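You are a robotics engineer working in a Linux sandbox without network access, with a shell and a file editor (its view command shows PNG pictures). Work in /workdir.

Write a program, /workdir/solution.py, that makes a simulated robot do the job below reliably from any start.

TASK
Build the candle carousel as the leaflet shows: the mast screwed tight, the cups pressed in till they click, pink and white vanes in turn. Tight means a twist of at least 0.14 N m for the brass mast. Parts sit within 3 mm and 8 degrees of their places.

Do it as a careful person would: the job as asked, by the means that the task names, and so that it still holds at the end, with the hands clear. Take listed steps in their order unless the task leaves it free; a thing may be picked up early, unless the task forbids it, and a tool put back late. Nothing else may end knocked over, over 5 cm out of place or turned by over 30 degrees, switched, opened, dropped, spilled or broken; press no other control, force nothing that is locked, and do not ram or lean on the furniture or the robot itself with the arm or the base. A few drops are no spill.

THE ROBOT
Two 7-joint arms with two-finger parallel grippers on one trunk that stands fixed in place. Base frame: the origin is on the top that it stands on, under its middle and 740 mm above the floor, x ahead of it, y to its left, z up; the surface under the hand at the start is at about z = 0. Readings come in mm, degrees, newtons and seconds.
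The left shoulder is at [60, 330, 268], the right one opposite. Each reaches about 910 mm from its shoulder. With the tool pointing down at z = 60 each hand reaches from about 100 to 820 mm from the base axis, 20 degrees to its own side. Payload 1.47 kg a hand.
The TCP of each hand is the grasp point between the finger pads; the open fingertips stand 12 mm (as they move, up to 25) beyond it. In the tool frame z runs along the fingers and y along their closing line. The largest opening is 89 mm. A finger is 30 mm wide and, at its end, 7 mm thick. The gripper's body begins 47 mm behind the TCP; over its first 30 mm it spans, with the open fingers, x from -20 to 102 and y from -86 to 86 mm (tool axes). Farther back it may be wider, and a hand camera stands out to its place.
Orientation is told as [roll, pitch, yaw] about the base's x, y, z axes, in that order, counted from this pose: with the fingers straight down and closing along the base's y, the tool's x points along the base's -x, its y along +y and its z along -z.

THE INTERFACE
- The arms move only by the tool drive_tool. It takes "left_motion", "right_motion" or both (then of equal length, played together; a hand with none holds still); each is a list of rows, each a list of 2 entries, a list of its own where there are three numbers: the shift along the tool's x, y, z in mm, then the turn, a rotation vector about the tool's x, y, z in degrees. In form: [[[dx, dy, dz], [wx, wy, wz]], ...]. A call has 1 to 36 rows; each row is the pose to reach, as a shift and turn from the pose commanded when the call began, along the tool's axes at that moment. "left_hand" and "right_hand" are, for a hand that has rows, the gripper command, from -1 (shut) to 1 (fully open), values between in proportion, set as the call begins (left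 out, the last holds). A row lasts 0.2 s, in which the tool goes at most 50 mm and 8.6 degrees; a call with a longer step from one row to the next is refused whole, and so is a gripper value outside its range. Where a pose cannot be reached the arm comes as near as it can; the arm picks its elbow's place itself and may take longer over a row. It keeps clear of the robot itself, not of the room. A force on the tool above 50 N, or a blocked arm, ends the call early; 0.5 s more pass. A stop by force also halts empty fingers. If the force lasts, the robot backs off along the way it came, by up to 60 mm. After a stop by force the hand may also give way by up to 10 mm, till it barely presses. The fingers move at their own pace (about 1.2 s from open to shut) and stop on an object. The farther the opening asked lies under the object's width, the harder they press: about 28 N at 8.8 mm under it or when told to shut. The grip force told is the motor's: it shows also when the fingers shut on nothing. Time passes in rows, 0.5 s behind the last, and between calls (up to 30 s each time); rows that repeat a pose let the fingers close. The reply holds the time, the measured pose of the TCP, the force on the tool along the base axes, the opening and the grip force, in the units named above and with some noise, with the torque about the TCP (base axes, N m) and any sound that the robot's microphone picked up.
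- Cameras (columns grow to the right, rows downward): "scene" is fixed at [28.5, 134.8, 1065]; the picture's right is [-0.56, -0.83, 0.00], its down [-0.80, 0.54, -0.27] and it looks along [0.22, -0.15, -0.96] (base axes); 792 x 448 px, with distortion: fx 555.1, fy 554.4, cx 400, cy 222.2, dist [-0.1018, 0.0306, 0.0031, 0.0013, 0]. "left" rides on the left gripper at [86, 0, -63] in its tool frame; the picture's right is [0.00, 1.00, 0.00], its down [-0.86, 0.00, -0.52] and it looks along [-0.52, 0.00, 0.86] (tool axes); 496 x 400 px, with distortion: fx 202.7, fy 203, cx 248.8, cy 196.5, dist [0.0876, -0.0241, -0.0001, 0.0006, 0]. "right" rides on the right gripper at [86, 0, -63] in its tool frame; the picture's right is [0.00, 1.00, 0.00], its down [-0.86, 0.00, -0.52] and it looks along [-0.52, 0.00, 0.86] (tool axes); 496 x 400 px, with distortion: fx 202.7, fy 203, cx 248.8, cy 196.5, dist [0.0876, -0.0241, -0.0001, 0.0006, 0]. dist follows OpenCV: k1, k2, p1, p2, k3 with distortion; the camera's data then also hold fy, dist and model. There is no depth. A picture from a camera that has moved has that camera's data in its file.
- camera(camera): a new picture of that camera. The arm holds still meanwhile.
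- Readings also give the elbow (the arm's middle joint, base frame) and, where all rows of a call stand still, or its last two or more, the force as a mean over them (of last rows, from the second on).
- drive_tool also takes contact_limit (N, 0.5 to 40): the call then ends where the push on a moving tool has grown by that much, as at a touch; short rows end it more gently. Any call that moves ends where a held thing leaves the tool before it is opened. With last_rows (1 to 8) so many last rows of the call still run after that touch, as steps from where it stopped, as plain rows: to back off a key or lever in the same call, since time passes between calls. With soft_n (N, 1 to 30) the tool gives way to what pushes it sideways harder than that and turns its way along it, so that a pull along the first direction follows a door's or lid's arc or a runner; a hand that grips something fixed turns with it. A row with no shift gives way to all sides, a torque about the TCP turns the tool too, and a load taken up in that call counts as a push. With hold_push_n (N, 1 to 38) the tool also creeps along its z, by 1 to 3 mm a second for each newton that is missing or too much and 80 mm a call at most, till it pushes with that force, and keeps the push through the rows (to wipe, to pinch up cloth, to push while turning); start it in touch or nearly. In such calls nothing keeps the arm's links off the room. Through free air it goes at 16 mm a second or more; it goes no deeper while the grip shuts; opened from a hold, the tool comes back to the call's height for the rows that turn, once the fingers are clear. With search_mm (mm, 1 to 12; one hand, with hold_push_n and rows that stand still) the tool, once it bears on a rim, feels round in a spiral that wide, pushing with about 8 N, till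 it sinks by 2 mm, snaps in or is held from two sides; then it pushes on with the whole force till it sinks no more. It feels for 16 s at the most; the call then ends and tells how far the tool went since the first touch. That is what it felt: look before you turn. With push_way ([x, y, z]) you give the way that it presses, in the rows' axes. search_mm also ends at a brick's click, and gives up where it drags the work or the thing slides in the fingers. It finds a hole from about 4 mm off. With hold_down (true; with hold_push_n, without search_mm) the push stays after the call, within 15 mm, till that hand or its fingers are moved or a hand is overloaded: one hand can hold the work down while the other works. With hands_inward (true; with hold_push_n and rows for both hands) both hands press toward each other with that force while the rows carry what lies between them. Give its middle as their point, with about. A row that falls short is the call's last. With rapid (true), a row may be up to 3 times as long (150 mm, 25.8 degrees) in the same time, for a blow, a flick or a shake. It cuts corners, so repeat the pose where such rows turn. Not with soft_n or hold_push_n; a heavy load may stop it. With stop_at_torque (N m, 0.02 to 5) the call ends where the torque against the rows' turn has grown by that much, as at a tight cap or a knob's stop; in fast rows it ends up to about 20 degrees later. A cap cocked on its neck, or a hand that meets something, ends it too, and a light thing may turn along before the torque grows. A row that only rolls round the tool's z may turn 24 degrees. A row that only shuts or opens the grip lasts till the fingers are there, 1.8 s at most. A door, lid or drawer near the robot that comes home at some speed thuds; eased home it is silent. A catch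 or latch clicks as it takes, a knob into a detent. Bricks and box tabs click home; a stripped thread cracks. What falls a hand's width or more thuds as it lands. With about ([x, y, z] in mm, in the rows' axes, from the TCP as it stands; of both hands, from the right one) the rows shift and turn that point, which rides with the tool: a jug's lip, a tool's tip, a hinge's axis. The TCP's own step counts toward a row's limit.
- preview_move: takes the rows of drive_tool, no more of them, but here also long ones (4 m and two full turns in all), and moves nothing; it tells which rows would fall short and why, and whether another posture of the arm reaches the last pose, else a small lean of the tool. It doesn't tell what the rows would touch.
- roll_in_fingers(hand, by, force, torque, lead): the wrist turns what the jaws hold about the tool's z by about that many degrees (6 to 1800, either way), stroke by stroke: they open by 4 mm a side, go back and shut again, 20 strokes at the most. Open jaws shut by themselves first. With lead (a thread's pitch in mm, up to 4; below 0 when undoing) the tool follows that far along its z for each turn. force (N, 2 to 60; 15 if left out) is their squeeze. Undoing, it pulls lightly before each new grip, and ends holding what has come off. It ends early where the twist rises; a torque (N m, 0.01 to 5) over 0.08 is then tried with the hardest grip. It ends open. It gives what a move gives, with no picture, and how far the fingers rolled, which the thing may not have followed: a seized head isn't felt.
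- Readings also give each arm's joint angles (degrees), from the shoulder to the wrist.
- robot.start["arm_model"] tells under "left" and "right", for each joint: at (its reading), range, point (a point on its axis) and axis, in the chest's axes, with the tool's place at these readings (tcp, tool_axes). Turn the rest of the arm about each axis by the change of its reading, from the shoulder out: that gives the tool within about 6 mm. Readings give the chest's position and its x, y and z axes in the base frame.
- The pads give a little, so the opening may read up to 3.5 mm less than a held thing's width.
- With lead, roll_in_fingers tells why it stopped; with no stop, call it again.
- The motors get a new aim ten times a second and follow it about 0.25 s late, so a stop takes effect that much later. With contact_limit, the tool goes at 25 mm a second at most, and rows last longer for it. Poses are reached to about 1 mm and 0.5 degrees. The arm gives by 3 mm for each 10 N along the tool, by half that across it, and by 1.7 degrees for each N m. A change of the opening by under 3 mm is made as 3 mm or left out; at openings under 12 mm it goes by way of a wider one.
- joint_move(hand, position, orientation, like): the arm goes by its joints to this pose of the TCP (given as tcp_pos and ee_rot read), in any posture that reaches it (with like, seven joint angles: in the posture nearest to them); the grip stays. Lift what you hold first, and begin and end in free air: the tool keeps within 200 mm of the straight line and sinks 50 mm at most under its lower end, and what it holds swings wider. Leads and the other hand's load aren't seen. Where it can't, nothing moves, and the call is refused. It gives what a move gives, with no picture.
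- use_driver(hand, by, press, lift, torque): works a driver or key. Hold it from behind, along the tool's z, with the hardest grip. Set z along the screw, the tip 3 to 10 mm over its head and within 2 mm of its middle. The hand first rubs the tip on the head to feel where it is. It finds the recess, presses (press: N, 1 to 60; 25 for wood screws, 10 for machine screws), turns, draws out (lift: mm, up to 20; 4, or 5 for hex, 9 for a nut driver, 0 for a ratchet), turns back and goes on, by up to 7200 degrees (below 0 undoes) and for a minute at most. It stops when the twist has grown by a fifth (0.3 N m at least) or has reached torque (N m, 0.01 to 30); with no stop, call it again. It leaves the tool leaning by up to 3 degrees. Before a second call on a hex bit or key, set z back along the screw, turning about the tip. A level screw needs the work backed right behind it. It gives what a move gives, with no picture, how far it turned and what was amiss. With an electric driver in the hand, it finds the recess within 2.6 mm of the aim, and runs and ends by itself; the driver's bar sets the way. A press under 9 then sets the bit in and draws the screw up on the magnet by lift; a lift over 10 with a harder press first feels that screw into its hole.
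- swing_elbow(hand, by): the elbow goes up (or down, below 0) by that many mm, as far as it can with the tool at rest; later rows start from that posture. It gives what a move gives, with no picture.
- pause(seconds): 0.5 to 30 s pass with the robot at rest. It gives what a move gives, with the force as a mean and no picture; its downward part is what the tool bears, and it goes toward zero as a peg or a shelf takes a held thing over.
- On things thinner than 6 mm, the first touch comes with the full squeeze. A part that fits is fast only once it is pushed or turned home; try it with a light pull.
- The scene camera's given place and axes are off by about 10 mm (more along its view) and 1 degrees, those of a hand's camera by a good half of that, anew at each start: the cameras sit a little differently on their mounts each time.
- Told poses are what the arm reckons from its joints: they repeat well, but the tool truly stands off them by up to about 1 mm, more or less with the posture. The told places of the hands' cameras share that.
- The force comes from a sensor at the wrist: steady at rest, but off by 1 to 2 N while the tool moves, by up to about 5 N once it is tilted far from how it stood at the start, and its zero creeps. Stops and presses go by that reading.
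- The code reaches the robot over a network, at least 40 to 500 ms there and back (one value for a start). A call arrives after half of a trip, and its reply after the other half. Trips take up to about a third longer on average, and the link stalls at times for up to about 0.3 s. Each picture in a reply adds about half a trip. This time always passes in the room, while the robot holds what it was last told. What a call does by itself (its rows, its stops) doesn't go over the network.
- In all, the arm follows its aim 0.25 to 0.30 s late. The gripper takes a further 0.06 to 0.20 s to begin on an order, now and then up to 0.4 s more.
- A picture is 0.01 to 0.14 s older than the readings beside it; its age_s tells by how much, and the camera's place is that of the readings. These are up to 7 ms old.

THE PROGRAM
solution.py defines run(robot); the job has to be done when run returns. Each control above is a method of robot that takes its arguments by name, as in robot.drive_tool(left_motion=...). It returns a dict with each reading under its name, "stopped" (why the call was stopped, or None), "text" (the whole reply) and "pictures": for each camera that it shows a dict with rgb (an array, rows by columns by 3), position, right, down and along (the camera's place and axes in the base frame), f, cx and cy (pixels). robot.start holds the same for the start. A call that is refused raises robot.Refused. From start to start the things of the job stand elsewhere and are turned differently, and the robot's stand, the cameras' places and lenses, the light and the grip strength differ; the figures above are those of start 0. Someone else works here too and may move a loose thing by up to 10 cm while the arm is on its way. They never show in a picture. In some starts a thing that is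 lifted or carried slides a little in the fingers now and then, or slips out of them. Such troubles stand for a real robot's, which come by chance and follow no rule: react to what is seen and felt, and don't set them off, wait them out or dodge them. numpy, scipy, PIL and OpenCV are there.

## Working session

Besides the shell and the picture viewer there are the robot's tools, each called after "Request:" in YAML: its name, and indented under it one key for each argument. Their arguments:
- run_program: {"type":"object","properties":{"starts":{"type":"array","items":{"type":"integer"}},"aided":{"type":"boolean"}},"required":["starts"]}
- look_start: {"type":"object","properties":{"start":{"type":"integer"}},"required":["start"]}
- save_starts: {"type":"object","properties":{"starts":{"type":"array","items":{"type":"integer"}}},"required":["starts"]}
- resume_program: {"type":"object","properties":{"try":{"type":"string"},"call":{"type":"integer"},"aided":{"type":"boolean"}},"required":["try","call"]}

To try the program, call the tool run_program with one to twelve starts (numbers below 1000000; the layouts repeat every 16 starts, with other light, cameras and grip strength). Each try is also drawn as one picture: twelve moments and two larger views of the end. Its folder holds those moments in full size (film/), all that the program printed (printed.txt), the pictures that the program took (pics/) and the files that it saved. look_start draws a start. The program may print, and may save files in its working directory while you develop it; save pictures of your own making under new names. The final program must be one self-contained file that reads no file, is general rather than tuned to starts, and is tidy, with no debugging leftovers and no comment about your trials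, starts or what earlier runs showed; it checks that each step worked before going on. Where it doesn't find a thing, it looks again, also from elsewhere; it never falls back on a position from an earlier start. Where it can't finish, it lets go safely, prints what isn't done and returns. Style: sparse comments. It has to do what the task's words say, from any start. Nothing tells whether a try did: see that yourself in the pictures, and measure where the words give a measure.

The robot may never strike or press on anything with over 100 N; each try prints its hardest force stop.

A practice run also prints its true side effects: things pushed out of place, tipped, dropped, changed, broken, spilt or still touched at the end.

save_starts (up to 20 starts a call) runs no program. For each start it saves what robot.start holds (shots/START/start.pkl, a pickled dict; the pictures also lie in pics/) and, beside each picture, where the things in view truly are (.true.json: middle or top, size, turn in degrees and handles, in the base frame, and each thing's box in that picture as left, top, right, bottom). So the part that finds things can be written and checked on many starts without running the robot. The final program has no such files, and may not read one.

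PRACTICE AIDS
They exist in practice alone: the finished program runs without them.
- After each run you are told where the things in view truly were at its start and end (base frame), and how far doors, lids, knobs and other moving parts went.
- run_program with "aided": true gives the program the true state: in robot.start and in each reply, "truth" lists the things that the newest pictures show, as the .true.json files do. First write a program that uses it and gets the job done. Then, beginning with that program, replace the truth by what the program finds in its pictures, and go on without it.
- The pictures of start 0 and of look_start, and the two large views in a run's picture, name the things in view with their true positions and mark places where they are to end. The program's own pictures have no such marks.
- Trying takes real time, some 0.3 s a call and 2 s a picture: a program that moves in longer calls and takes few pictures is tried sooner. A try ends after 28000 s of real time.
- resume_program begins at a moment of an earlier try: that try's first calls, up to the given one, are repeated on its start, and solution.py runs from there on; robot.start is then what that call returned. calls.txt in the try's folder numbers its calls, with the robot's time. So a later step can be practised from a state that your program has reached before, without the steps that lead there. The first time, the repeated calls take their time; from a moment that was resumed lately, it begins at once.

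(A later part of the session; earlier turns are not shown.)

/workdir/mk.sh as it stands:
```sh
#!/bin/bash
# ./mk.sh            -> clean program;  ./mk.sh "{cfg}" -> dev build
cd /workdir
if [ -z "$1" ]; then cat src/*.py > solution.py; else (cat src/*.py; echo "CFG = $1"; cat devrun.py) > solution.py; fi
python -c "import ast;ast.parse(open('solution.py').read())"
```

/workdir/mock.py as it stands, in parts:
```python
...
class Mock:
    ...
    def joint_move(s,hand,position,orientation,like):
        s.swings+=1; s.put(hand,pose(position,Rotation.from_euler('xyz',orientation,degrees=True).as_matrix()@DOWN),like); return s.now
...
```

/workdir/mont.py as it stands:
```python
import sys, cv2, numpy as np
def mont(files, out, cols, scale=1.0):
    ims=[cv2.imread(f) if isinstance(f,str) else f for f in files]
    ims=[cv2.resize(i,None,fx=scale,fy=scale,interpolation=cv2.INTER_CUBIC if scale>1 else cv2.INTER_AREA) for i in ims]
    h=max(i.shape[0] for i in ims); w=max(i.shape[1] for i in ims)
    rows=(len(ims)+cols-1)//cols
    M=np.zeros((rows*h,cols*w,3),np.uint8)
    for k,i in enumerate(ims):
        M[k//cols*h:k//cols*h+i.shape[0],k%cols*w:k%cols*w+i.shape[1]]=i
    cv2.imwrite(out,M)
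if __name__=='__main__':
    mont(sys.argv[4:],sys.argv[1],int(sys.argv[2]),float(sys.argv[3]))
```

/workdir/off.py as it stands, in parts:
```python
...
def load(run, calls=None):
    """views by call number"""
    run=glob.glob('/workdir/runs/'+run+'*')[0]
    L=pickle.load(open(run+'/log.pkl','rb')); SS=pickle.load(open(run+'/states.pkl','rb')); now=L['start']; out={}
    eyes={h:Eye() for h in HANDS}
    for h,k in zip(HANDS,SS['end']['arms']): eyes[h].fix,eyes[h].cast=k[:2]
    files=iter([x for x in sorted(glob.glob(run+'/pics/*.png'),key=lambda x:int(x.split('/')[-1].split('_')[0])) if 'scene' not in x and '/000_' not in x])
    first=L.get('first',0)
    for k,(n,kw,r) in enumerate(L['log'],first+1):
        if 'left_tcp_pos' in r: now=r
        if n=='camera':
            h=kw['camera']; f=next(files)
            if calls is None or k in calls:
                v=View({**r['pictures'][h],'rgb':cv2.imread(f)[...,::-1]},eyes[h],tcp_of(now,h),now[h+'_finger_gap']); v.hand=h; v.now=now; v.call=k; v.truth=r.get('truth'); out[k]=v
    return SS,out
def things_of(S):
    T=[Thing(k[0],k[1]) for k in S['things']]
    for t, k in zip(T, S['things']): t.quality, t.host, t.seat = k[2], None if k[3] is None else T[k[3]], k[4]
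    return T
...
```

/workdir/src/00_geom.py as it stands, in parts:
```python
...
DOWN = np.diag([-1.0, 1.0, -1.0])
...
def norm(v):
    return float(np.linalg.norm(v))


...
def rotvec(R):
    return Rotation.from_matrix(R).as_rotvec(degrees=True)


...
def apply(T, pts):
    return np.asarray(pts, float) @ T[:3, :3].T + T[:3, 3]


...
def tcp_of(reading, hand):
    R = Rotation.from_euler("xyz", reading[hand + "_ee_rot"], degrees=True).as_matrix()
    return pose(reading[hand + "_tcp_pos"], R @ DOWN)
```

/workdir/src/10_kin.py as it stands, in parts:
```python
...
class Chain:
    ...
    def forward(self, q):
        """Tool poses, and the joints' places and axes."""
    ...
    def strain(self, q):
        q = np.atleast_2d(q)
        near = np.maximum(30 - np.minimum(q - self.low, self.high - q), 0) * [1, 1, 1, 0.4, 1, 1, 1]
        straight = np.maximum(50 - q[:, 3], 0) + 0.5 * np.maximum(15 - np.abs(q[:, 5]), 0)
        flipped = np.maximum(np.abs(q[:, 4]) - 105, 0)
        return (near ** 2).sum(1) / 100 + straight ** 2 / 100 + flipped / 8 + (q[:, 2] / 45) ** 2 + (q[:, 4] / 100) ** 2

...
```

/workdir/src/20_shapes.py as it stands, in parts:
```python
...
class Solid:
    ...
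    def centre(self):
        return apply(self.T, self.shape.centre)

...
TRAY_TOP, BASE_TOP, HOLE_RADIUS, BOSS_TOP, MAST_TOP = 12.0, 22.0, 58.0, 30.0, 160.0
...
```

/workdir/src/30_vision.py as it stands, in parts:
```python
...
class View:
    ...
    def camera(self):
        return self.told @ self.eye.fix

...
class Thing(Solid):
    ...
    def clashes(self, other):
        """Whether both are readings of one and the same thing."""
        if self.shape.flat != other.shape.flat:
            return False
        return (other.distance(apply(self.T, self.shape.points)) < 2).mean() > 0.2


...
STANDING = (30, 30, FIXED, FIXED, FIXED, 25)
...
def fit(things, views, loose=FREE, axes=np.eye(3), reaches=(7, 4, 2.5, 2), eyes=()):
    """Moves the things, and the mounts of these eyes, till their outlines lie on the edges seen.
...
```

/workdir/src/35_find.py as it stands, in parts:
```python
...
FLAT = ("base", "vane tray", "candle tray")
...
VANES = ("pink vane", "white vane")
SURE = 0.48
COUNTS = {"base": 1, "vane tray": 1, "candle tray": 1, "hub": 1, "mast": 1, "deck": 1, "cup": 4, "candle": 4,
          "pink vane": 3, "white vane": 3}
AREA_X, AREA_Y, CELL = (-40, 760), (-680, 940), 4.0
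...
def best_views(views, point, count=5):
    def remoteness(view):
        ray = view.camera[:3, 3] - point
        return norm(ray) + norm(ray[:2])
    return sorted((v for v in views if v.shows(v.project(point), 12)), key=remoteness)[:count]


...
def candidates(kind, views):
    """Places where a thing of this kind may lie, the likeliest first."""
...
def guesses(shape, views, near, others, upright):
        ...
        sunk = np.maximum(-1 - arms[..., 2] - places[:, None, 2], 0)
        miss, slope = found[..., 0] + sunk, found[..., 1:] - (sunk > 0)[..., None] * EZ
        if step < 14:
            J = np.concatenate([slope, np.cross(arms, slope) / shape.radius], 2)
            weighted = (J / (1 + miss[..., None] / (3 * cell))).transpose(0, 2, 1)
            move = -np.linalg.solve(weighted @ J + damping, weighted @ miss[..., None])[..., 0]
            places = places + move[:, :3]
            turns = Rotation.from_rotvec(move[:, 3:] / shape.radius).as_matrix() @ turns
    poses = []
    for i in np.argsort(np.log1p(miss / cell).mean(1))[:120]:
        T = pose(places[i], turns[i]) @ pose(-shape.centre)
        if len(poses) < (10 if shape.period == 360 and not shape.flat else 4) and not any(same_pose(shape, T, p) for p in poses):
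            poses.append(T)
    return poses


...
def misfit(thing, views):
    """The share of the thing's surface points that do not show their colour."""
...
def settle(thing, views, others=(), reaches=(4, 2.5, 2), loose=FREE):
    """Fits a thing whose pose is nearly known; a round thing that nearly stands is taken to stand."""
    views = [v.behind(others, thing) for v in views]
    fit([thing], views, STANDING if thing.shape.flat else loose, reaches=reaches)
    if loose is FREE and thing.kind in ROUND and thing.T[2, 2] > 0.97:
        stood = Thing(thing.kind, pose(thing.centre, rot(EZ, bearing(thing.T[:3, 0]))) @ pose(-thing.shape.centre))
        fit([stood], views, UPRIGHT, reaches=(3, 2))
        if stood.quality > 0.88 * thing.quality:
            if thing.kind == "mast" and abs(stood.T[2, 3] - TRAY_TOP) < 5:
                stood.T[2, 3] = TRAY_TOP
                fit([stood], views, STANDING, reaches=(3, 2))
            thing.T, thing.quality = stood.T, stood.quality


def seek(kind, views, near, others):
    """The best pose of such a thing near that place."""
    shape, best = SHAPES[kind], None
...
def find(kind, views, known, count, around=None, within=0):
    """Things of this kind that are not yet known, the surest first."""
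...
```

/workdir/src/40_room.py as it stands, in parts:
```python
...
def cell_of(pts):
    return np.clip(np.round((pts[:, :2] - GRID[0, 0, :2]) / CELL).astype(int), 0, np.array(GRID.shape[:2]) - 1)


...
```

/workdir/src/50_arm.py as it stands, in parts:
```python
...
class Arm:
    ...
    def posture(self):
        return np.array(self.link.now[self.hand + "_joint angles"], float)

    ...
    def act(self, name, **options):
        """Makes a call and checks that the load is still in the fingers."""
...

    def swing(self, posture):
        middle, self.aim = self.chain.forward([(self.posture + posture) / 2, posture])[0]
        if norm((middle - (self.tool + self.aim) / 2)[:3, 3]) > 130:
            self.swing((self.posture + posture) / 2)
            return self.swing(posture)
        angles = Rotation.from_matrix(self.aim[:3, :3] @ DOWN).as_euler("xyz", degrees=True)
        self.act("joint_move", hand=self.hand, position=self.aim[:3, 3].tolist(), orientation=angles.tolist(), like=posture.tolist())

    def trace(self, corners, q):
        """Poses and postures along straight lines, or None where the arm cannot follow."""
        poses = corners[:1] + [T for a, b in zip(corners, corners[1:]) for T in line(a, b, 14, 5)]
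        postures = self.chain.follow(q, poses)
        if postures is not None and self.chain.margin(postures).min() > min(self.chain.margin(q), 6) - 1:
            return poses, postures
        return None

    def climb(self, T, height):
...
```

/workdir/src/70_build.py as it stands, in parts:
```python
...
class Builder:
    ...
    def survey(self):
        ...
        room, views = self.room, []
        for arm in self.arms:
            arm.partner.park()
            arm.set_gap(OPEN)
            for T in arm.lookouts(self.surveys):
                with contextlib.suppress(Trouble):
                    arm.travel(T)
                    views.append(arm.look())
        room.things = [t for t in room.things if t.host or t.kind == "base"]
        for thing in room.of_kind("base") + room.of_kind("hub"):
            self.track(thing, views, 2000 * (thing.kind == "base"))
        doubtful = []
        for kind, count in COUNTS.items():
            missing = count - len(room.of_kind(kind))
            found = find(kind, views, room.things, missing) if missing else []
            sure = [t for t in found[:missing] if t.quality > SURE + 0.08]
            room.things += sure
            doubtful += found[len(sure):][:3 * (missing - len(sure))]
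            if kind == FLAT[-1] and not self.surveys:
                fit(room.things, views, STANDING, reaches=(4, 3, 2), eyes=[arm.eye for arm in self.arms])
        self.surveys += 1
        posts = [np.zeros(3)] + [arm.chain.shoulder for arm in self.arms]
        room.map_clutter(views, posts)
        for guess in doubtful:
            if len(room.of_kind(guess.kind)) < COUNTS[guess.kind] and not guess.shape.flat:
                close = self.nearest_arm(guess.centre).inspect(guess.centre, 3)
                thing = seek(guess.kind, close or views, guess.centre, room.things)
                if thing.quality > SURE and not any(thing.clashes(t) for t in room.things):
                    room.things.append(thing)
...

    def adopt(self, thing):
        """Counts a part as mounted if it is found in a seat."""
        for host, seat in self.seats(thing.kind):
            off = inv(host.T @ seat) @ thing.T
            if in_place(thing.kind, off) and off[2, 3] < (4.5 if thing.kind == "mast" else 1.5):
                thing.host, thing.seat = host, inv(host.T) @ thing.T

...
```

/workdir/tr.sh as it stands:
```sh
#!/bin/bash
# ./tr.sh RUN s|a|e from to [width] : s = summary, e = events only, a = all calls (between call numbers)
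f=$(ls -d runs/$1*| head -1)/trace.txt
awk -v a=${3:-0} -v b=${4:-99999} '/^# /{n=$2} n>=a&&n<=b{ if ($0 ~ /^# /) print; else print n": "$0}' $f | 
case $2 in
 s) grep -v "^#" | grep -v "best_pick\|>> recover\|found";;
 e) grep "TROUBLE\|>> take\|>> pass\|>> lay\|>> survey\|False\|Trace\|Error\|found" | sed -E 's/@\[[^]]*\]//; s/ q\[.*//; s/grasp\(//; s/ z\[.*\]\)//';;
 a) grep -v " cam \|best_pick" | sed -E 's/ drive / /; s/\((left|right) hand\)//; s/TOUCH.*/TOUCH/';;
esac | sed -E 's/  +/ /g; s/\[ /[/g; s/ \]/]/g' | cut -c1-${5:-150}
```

```bash
cd /workdir && cat > t34.py <<'E'
exec(open('off.py').read())
ims=[]
for run in sorted(sum((glob.glob('runs/'+r+'*') for r in sys.argv[1].split(',')),[]),key=lambda r:int(r.split('start')[1])):
    S=pickle.load(open(run+'/states.pkl','rb'))['end']; T=things_of(S)
    miss={k:n-sum(t.kind==k for t in T) for k,n in COUNTS.items()}
    print(run[5:],{k:v for k,v in miss.items() if v},'minq %.2f'%min(t.quality for t in T),end=' | ')
    im=np.zeros(S['mat'].shape+(3,),np.uint8); im[S['mat']]=(60,130,60); h=S['heights']; im[h>0]=cv2.applyColorMap(np.minimum(h,255).astype(np.uint8),cv2.COLORMAP_HOT)[h>0]
    for t in T:
        c=cv2.convexHull(cell_of(apply(t.T,t.shape.points))[:,::-1].astype(np.int32)); cv2.polylines(im,[c],True,(255,200,0) if t.shape.flat else (255,255,255))
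    im=im[::-1,::-1].copy(); cv2.putText(im,run.split('start')[1],(3,195),0,.6,(0,255,255)); ims.append(im)
while len(ims)%4: ims.append(ims[0]*0)
cv2.imwrite('v/a.png',np.vstack([np.hstack(ims[i:i+4]) for i in range(0,len(ims),4)]))
E
python t34.py 029; ./tr.sh 029_start4 s 0 300 200 | grep -v track | head
```

```text
029_start1 {} minq 0.57 | 029_start2 {'vane tray': 1, 'candle tray': 1} minq 0.59 | 029_start3 {} minq 0.58 | 029_start4 {'base': 1, 'vane tray': 1, 'candle tray': 1, 'cup': 1, 'white vane': 1} minq 0.56 | 029_start5 {} minq 0.58 | 029_start6 {'candle': 1} minq 0.59 | 029_start7 {'vane tray': 1, 'candle tray': 1} minq 0.56 | 029_start8 {} minq 0.59 | 2: ==== step at call 2 mount a mast cpu 0
2: >> survey
```

View /workdir/v/a.png

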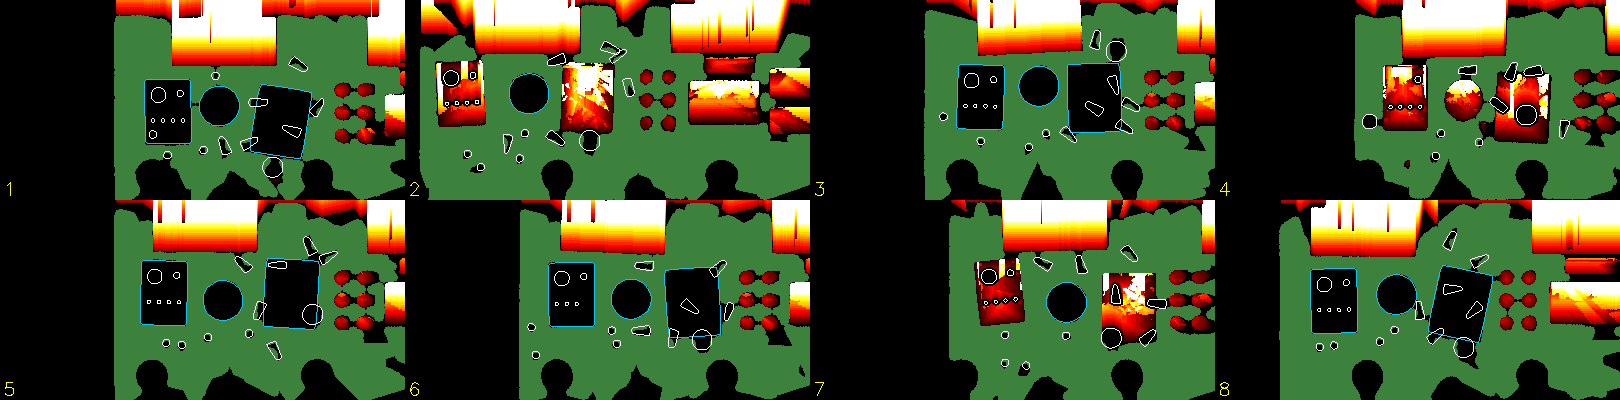

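```bash
cd /workdir && cat > t35.py <<'E'
exec(open('off.py').read())
def survey_views(run):
    SS,V=load(run,set(range(40))); L=pickle.load(open(glob.glob('runs/'+run+'*')[0]+'/log.pkl','rb'))
    views=[v for v in V.values() if abs(v.camera[2,3]-360)<15][:12]; eyes={v.hand:v.eye for v in views}
    for h,e in eyes.items():
        e.final=e.fix; e.fix=np.eye(4)
        fit([],[View(L['start']['pictures'][h],e,tcp_of(L['start'],h),88.8)],reaches=(30,30,15,8,4,2),eyes=[e])
    return views,list(eyes.values())
fx=lambda e:np.concatenate([e.fix[:3,3],rotvec(e.fix[:3,:3])])
if __name__=='__main__':
  for s in sys.argv[1].split(','):
    views,eyes=survey_views('029_start'+s); things=[]
    for k in FLAT: things+=find(k,views,things,1)[:1]
    print(s,len(views),[(t.kind,round(t.quality,2)) for t in things],*[fx(e) for e in eyes])
    for r in ((9,6,4,3,2),(4,3,2)):
        fit(things,views,STANDING,reaches=r,eyes=eyes)
        print('   ',[round(t.quality,2) for t in things],things[0].centre,*[fx(e) for e in eyes])
E
python t35.py 2,4,7,6
```

```text
2 12 [('base', np.float64(0.7)), ('vane tray', np.float64(0.52)), ('candle tray', np.float64(0.56))] [ 2.01 -3.1   3.43  0.14  0.3   0.09] [ 1.9  -1.57 -5.53  0.47  0.57  0.62]
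    [np.float64(0.88), np.float64(0.78), np.float64(0.86)] [383.42 441.85  17.5 ] [ 2.15 -2.62  3.94 -0.16  0.27 -0.05] [ 1.71 -2.75 -4.83 -0.13  0.72  0.54]
    [np.float64(0.88), np.float64(0.78), np.float64(0.86)] [383.42 441.85  17.5 ] [ 2.15 -2.62  3.94 -0.16  0.27 -0.05] [ 1.71 -2.76 -4.84 -0.13  0.72  0.54]
4 12 [('base', np.float64(0.46)), ('vane tray', np.float64(0.44)), ('candle tray', np.float64(0.42))] [ 3.44  5.95  0.93 -0.08 -0.12  0.09] [ 2.36 -0.2   5.69  0.45  0.68 -0.13]
    [np.float64(0.86), np.float64(0.78), np.float64(0.78)] [356.44 -55.86  17.5 ] [ 3.11  5.6   0.94 -0.01 -0.48  0.09] [ 1.24 -1.31  6.1  -0.37  1.06 -0.19]
    [np.float64(0.86), np.float64(0.78), np.float64(0.78)] [356.44 -55.86  17.5 ] [ 3.11  5.6   0.94 -0.01 -0.48  0.1 ] [ 1.24 -1.31  6.1  -0.37  1.06 -0.19]
7 12 [('base', np.float64(0.62)), ('vane tray', np.float64(0.54)), ('candle tray', np.float64(0.51))] [ 3.39 -1.76 -2.44  0.34  0.23 -0.07] [-5.12 -5.08 -1.24  0.41 -0.05 -0.2 ]
    [np.float64(0.83), np.float64(0.7), np.float64(0.82)] [348.6  -88.07  17.5 ] [ 2.45 -1.84 -1.14 -0.26  0.12 -0.2 ] [-4.6  -5.7  -0.95 -0.05 -0.14 -0.16]
    [np.float64(0.83), np.float64(0.7), np.float64(0.82)] [348.6  -88.07  17.5 ] [ 2.45 -1.84 -1.13 -0.26  0.12 -0.2 ] [-4.59 -5.7  -0.95 -0.05 -0.14 -0.16]
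6 12 [('base', np.float64(0.64)), ('vane tray', np.float64(0.62)), ('candle tray', np.float64(0.66))] [ 0.57 -0.94 -3.7   0.02  0.17 -0.17] [ 3.43  1.91 -1.73 -0.01  0.39  0.3 ]
    [np.float64(0.86), np.float64(0.7), np.float64(0.87)] [361.13  33.04  17.5 ] [ 0.71 -0.57 -2.97 -0.23  0.19 -0.03] [ 3.3   1.52 -1.89 -0.23  0.58  0.42]
    [np.float64(0.86), np.float64(0.7), np.float64(0.87)] [361.12  33.04  17.5 ] [ 0.71 -0.57 -2.97 -0.23  0.19 -0.03] [ 3.3   1.52 -1.89 -0.23  0.58  0.42]
```

```bash
cd /workdir && python - <<'E'
def sub(f,a,b,n=1):
    s=open(f).read(); assert s.count(a)>=1,(f,a); open(f,'w').write(s.replace(a,b) if n==0 else s.replace(a,b,n))
f='src/70_build.py'
sub(f,'''            if kind == FLAT[-1] and not self.surveys:
                fit(room.things, views, STANDING, reaches=(4, 3, 2), eyes=[arm.eye for arm in self.arms])
''','')
sub(f,'''        room.things = [t for t in room.things if t.host or t.kind == "base"]
''','''        if not self.surveys:
            self.calibrate(views)
        room.things = [t for t in room.things if t.host or t.kind == "base"]
''')
sub(f,'''    def adopt(self''','''    def calibrate(self, views):
        """Finds how the cameras sit on the hands, from the base and the trays."""
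        things = []
        for kind in FLAT:
            things += find(kind, views, things, 1)[:1]
        for reaches in ((9, 6, 4, 3), (4, 3, 2)):
            fit(things, views, STANDING, reaches=reaches, eyes=[arm.eye for arm in self.arms])
            things = [t for t in things if t.quality > SURE]

    def adopt(self''')
E
cat > e1.py <<'E'
arm=b.arms[1]
def jm(q,name):
    T=arm.chain.forward(q)[0][0]; ang=Rotation.from_matrix(T[:3,:3]@DOWN).as_euler('xyz',degrees=True)
    try:
        spy.joint_move(hand='right',position=T[:3,3].tolist(),orientation=ang.tolist(),like=list(map(float,q))); b.link.now=spy.pause(seconds=0.5,) if 0 else spy.log[-1][2]
        print(name,'ok',np.round(q),np.round(arm.posture)); return True
    except spy.Refused as e: print(name,'refused',str(e)[:60])
q0=arm.posture
jm(np.array([11,-3,-1,101,54,102,2.]),'goal') or jm(np.array([60,-3,-25,95,94,6,-19.]),'mid') or jm(q0+[0,0,0,0,0,15,0],'q6+15')
jm(np.array([60,-3,-25,95,94,6,-19.]),'mid') or jm(np.array([60,-3,-25,95,94,30,-19.]),'mid30') or jm(np.array([60,-20,-25,110,94,6,-19.]),'midnear')
jm(np.array([11,-3,-1,101,54,102,2.]),'goal')
E
./mk.sh "{'try':'028_start0','call':910,'exp':'e1.py'}"
```

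```text
(no output)
```

Request:
resume_program:
  try: "028_start0"
  call: 910

```text
start 0: the program ran to its end; ended at 1974 s after 7 calls; force stops 0; side effects: carousel vane is still touched; picture: runs/030_start0/film.png
truly, at the start (base frame, mm): carousel base middle [322.0, 78.0, 17.0], turned -104.0 degrees; toadstool deck middle [377.0, 364.0, 28.0], turned -92.0 degrees; red chime candle middle [276.0, 389.0, 39.0], turned -92.0 degrees; red chime candle middle [274.0, 349.0, 39.0], turned -92.0 degrees; red chime candle middle [273.0, 309.0, 39.0], turned -92.0 degrees; red chime candle middle [272.0, 269.0, 39.0], turned -92.0 degrees; rotor hub middle [229.0, -141.0, 46.0], turned -90.0 degrees; pink vane middle [429.0, -81.0, 31.0], turned -90.0 degrees; white vane middle [146.0, -131.0, 8.0], turned 101.0 degrees; pink vane middle [180.0, -35.0, 17.0], turned -72.0 degrees; white vane middle [263.0, -276.0, 15.0], turned -69.0 degrees; pink vane middle [317.0, -192.0, 24.0], turned 138.0 degrees; white vane middle [485.0, -201.0, 8.0], turned -138.0 degrees; brass mast middle [380.0, 276.0, 92.0], turned -92.0 degrees; brass candle cup middle [100.0, 198.0, 13.0], turned -85.0 degrees; brass candle cup middle [142.0, 436.0, 13.0], turned 97.0 degrees
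truly, at the end (base frame, mm): carousel base middle [323.0, 75.0, 17.0], turned -124.0 degrees; toadstool deck middle [323.0, 75.0, 68.0], turned -168.0 degrees; red chime candle middle [380.0, 86.0, 62.0], turned -109.0 degrees; red chime candle middle [266.0, 64.0, 62.0], turned 24.0 degrees; red chime candle middle [312.0, 132.0, 62.0], turned -147.0 degrees; red chime candle middle [334.0, 18.0, 62.0], turned -175.0 degrees; rotor hub middle [322.0, 74.0, 192.0], turned -54.0 degrees; pink vane middle [297.0, 19.0, 201.0], turned -114.0 degrees; white vane middle [146.0, -131.0, 8.0], turned 101.0 degrees; pink vane middle [179.0, -35.0, 17.0], turned -73.0 degrees; white vane middle [432.0, -98.0, 440.0], turned -57.0 degrees; pink vane middle [317.0, -192.0, 24.0], turned 138.0 degrees; white vane middle [485.0, -201.0, 8.0], turned -138.0 degrees; brass mast middle [323.0, 75.0, 102.0], turned -40.0 degrees; brass candle cup middle [266.0, 64.0, 26.0], turned -168.0 degrees; brass candle cup middle [380.0, 86.0, 26.0], turned 98.0 degrees
goal refused it found no way there; nothing moved
mid refused it found no way there; nothing moved
q6+15 ok [109.  -3. -50.  90. 134. -74. -41.] [108.  -3. -49.  90. 134. -74. -41.]
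mid refused it found no way there; nothing moved
mid30 refused it found no way there; nothing moved
midnear refused it found no way there; nothing moved
goal refused it found no way there; nothing moved
calls 911 pics 0 cpu 2 left 5
```

```bash
cd /workdir && cat > e1.py <<'E'
arm=b.arms[1]
def jm(q,name):
    T=arm.chain.forward(q)[0][0]; ang=Rotation.from_matrix(T[:3,:3]@DOWN).as_euler('xyz',degrees=True)
    try:
        b.link.now=spy.joint_move(hand='right',position=T[:3,3].tolist(),orientation=ang.tolist(),like=list(map(float,q)))
        print(name,'ok',np.round(T[:3,3]),np.round(arm.posture-q)); return True
    except spy.Refused as e: print(name,'refused',np.round(q),np.round(T[:3,3]))
q0=arm.posture; q1=np.array([11,-3,-1,101,54,102,2.])
for k in range(1,9): jm(q0+(q1-q0)*k/8,k)
if norm(arm.posture-q1)<20:
  for f in (1,.75,.5): 
    if jm(q1+(q0-q1)*f,'back%g'%f): break
E
./mk.sh "{'try':'028_start0','call':910,'exp':'e1.py'}"
```

```text
(no output)
```

Request:
resume_program:
  try: "028_start0"
  call: 910

```text
start 0: the program ran to its end; ended at 1987 s after 11 calls; force stops 0; side effects: carousel vane is still touched; picture: runs/031_start0/film.png
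truly, at the start (base frame, mm): carousel base middle [322.0, 78.0, 17.0], turned -104.0 degrees; toadstool deck middle [377.0, 364.0, 28.0], turned -92.0 degrees; red chime candle middle [276.0, 389.0, 39.0], turned -92.0 degrees; red chime candle middle [274.0, 349.0, 39.0], turned -92.0 degrees; red chime candle middle [273.0, 309.0, 39.0], turned -92.0 degrees; red chime candle middle [272.0, 269.0, 39.0], turned -92.0 degrees; rotor hub middle [229.0, -141.0, 46.0], turned -90.0 degrees; pink vane middle [429.0, -81.0, 31.0], turned -90.0 degrees; white vane middle [146.0, -131.0, 8.0], turned 101.0 degrees; pink vane middle [180.0, -35.0, 17.0], turned -72.0 degrees; white vane middle [263.0, -276.0, 15.0], turned -69.0 degrees; pink vane middle [317.0, -192.0, 24.0], turned 138.0 degrees; white vane middle [485.0, -201.0, 8.0], turned -138.0 degrees; brass mast middle [380.0, 276.0, 92.0], turned -92.0 degrees; brass candle cup middle [100.0, 198.0, 13.0], turned -85.0 degrees; brass candle cup middle [142.0, 436.0, 13.0], turned 97.0 degrees
truly, at the end (base frame, mm): carousel base middle [323.0, 75.0, 17.0], turned -124.0 degrees; toadstool deck middle [323.0, 75.0, 68.0], turned -168.0 degrees; red chime candle middle [266.0, 64.0, 62.0], turned 24.0 degrees; red chime candle middle [312.0, 132.0, 62.0], turned -147.0 degrees; red chime candle middle [334.0, 18.0, 62.0], turned -175.0 degrees; rotor hub middle [322.0, 74.0, 192.0], turned -54.0 degrees; pink vane middle [297.0, 19.0, 201.0], turned -114.0 degrees; white vane middle [146.0, -131.0, 8.0], turned 101.0 degrees; pink vane middle [179.0, -35.0, 17.0], turned -73.0 degrees; white vane middle [631.0, 8.0, 596.0], turned -16.0 degrees; pink vane middle [317.0, -192.0, 24.0], turned 138.0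 degrees; white vane middle [485.0, -201.0, 8.0], turned -138.0 degrees; brass mast middle [323.0, 75.0, 102.0], turned -40.0 degrees; brass candle cup middle [266.0, 64.0, 26.0], turned -168.0 degrees; brass candle cup middle [380.0, 86.0, 26.0], turned 98.0 degrees; brass candle cup middle [312.0, 132.0, 26.0], turned 116.0 degrees
1 ok [ 490. -133.  494.] [-4.  0.  3. -0.  0.  0. -0.]
2 ok [ 569. -101.  542.] [ 5. -0. -4. -0. -0. -0.  0.]
3 ok [611. -60. 587.] [ 2.  0. -2. -1.  1. -0. -1.]
4 ok [618. -17. 608.] [-4.  0.  4. -0.  0.  0.  0.]
5 ok [595.  17. 594.] [ 5.  0. -5. -0. -1. -1.  0.]
6 ok [548.  27. 549.] [-1.  0.  1. -0.  0.  0.  0.]
7 ok [484.   3. 489.] [ 8. -0. -8.  0. -0. -0.  0.]
8 ok [407. -57. 440.] [-0. -0.  1.  0.  0. -0.  0.]
back1 refused [109.  -3. -50.  90. 134. -89. -41.] [ 383. -159.  470.]
back0.75 refused [ 84.  -3. -38.  93. 114. -42. -30.] [ 569. -101.  542.]
back0.5 ok [618. -17. 608.] [-7.  0.  7. -0. -0.  0.  1.]
calls 919 pics 0 cpu 2 left 5
```

```bash
cd /workdir && python - <<'E'
f='src/50_arm.py'
s=open(f).read()
a=s.index('    def swing('); b=s.index('    def trace(')
s=s[:a]+'''    def swing(self, posture):
        """Goes there by the joints, in short legs that keep to the arc."""
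        span = np.abs(posture - self.posture).max()
        self.aim = self.chain.forward(posture)[0][0]
        angles = Rotation.from_matrix(self.aim[:3, :3] @ DOWN).as_euler("xyz", degrees=True)
        if span < 55:
            try:
                self.act("joint_move", hand=self.hand, position=self.aim[:3, 3].tolist(), orientation=angles.tolist(), like=posture.tolist())
                return
            except Refusal:
                if span < 20:
                    raise
        for leg in np.linspace(self.posture, posture, max(int(span / 45) + 2, 3))[1:]:
            self.swing(leg)

'''+s[b:]
open(f,'w').write(s)
E
cat > t36.py <<'E'
exec(open('t35.py').read().split("if __name__")[0])
class A: pass
for s in sys.argv[1].split(','):
    views,eyes=survey_views(s); b=A(); b.arms=[A(),A()]
    for a,e in zip(b.arms,eyes): a.eye=e
    Builder.calibrate(b,views); things=[]; out=''
    for kind,count in COUNTS.items():
        F=find(kind,views,things,count); sure=[t for t in F[:count] if t.quality>SURE+.08]; things+=sure
        if len(sure)<count: out+=' MISS %s %s'%(kind,[(t.centre.round().tolist(),round(float(t.quality),2)) for t in F[len(sure):]])
    print(s,out,flush=True)
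E
python t36.py 029_start6,029_start4,029_start2,029_start7
```

```text
029_start6  MISS candle []
029_start4 
029_start2  MISS candle [([345.0, 730.0, 41.0], 0.55)]
029_start7  MISS candle []
```

```bash
cd /workdir && cat > t37.py <<'E'
exec(open('t35.py').read().split("if __name__")[0])
class A: pass
for s in sys.argv[1].split(','):
    views,eyes=survey_views(s); b=A(); b.arms=[A(),A()]
    for a,e in zip(b.arms,eyes): a.eye=e
    Builder.calibrate(b,views); things=[]
    for kind,count in COUNTS.items():
        if kind=='candle': break
        things+=find(kind,views,things,count)[:count]
    for p in candidates('candle',views)[:10]:
        c=best_views(views,p); t=seek('candle',c,p,things); print(p,len(c),t.centre.round(),'%.2f mis%.2f'%(t.quality,misfit(t,c)),round(t.T[2,2],2),[u.kind for u in things if t.clashes(u)])
E
python t37.py 029_start6,029_start7
```

```text
[344. 212.  40.] 5 [343. 251.  41.] 0.67 mis0.05 1.0 []
[344. 252.  40.] 5 [343. 251.  49.] 0.67 mis0.04 1.0 []
[344. 292.  40.] 5 [343. 291.  41.] 0.62 mis0.04 1.0 []
[344. 332.  40.] 5 [342. 331.  41.] 0.66 mis0.04 1.0 []
[460. 320.  40.] 5 [428. 318.  43.] 0.18 mis0.48 0.93 ['deck']
[444. 292.  40.] 5 [447. 311.  36.] 0.16 mis0.72 1.0 ['deck']
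[428. 320.  40.] 4 [445. 314.  56.] 0.17 mis0.53 0.86 []
[316. 260.   7.] 5 [343. 251.  51.] 0.65 mis0.04 1.0 []
[316. 308.   7.] 5 [342. 291.  42.] 0.63 mis0.03 1.0 []
[756. -92.  40.] 0 [759. -85.  46.] 0.00 mis1.00 1.0 []
[352. 196.  40.] 5 [348. 235.  42.] 0.69 mis0.06 1.0 []
[356. 156.  40.] 5 [356. 156.  42.] 0.68 mis0.05 1.0 []
[348. 236.  40.] 5 [348. 235.  42.] 0.69 mis0.06 1.0 []
[360. 116.  40.] 5 [360. 116.  40.] 0.67 mis0.07 1.0 []
[468. 236.  40.] 5 [463. 233.  33.] 0.13 mis0.63 0.85 ['deck']
[436. 232.  40.] 5 [345. 185.  43.] 0.34 mis0.37 0.84 []
[452. 204.  40.] 5 [454. 212.  35.] 0.14 mis0.69 0.95 ['deck']
```

```bash
cd /workdir && python - <<'E'
def sub(f,a,b,n=1):
    s=open(f).read(); assert s.count(a)>=1,(f,a); open(f,'w').write(s.replace(a,b) if n==0 else s.replace(a,b,n))
f='src/35_find.py'
sub(f,'''    poses = []
    for i in np.argsort(np.log1p(miss / cell).mean(1))[:120]:''','''    poses, astray = [], np.linalg.norm((arms + places[:, None] - near)[..., :2], axis=2).min(1) / shape.radius
    for i in np.argsort(np.log1p(miss / cell).mean(1) + 3 * np.maximum(astray - 0.35, 0))[:120]:''')
sub(f,'''        if stood.quality > 0.88 * thing.quality:
            if thing.kind == "mast" and abs(stood.T[2, 3] - TRAY_TOP) < 5:
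                stood.T[2, 3] = TRAY_TOP
                fit([stood], views, STANDING, reaches=(3, 2))
            thing.T, thing.quality = stood.T, stood.quality
''','''        if stood.quality > 0.88 * thing.quality:
            thing.T, thing.quality = stood.T.copy(), stood.quality
            level, within = STORED.get(thing.kind, (0, 0))
            if abs(stood.T[2, 3] - level) < within:
                stood.T[2, 3] = level
                fit([stood], views, STANDING, reaches=(5, 3, 2))
                if stood.quality > 0.86 * thing.quality:
                    thing.T, thing.quality = stood.T, max(stood.quality, thing.quality)
''')
sub(f,'''SURE = 0.48
''','''SURE = 0.48
STORED = {"mast": (TRAY_TOP, 5), "candle": (2, 14)}  # heights in the tray's sockets, and how far a fit may miss them
''')
sub('src/10_kin.py','''flipped = np.maximum(np.abs(q[:, 4]) - 105, 0)''','''flipped = np.maximum(np.abs(q[:, 4]) - 105, 0) + 0.5 * np.maximum(-q[:, 5], 0)''')
E
python t37.py 029_start6,029_start7 | grep -v deck; python t36.py 029_start2; ./mk.sh "dict(survey_only=1)"
```

```text
[344. 212.  40.] 5 [343. 251.  42.] 0.67 mis0.05 1.0 []
[344. 252.  40.] 5 [343. 251.  42.] 0.67 mis0.04 1.0 []
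[344. 292.  40.] 5 [342. 291.  42.] 0.63 mis0.03 1.0 []
[344. 332.  40.] 5 [342. 331.  42.] 0.66 mis0.03 1.0 []
[316. 260.   7.] 5 [343. 251.  43.] 0.65 mis0.05 1.0 []
[316. 308.   7.] 5 [342. 291.  42.] 0.64 mis0.03 1.0 []
[756. -92.  40.] 0 [759. -85.  46.] 0.00 mis1.00 1.0 []
[352. 196.  40.] 5 [348. 235.  42.] 0.69 mis0.05 1.0 []
[356. 156.  40.] 5 [352. 195.  42.] 0.69 mis0.04 1.0 []
[348. 236.  40.] 5 [348. 235.  42.] 0.69 mis0.05 1.0 []
[360. 116.  40.] 5 [360. 116.  42.] 0.67 mis0.05 1.0 []
029_start2  MISS candle [([345.0, 730.0, 42.0], 0.55)]
```

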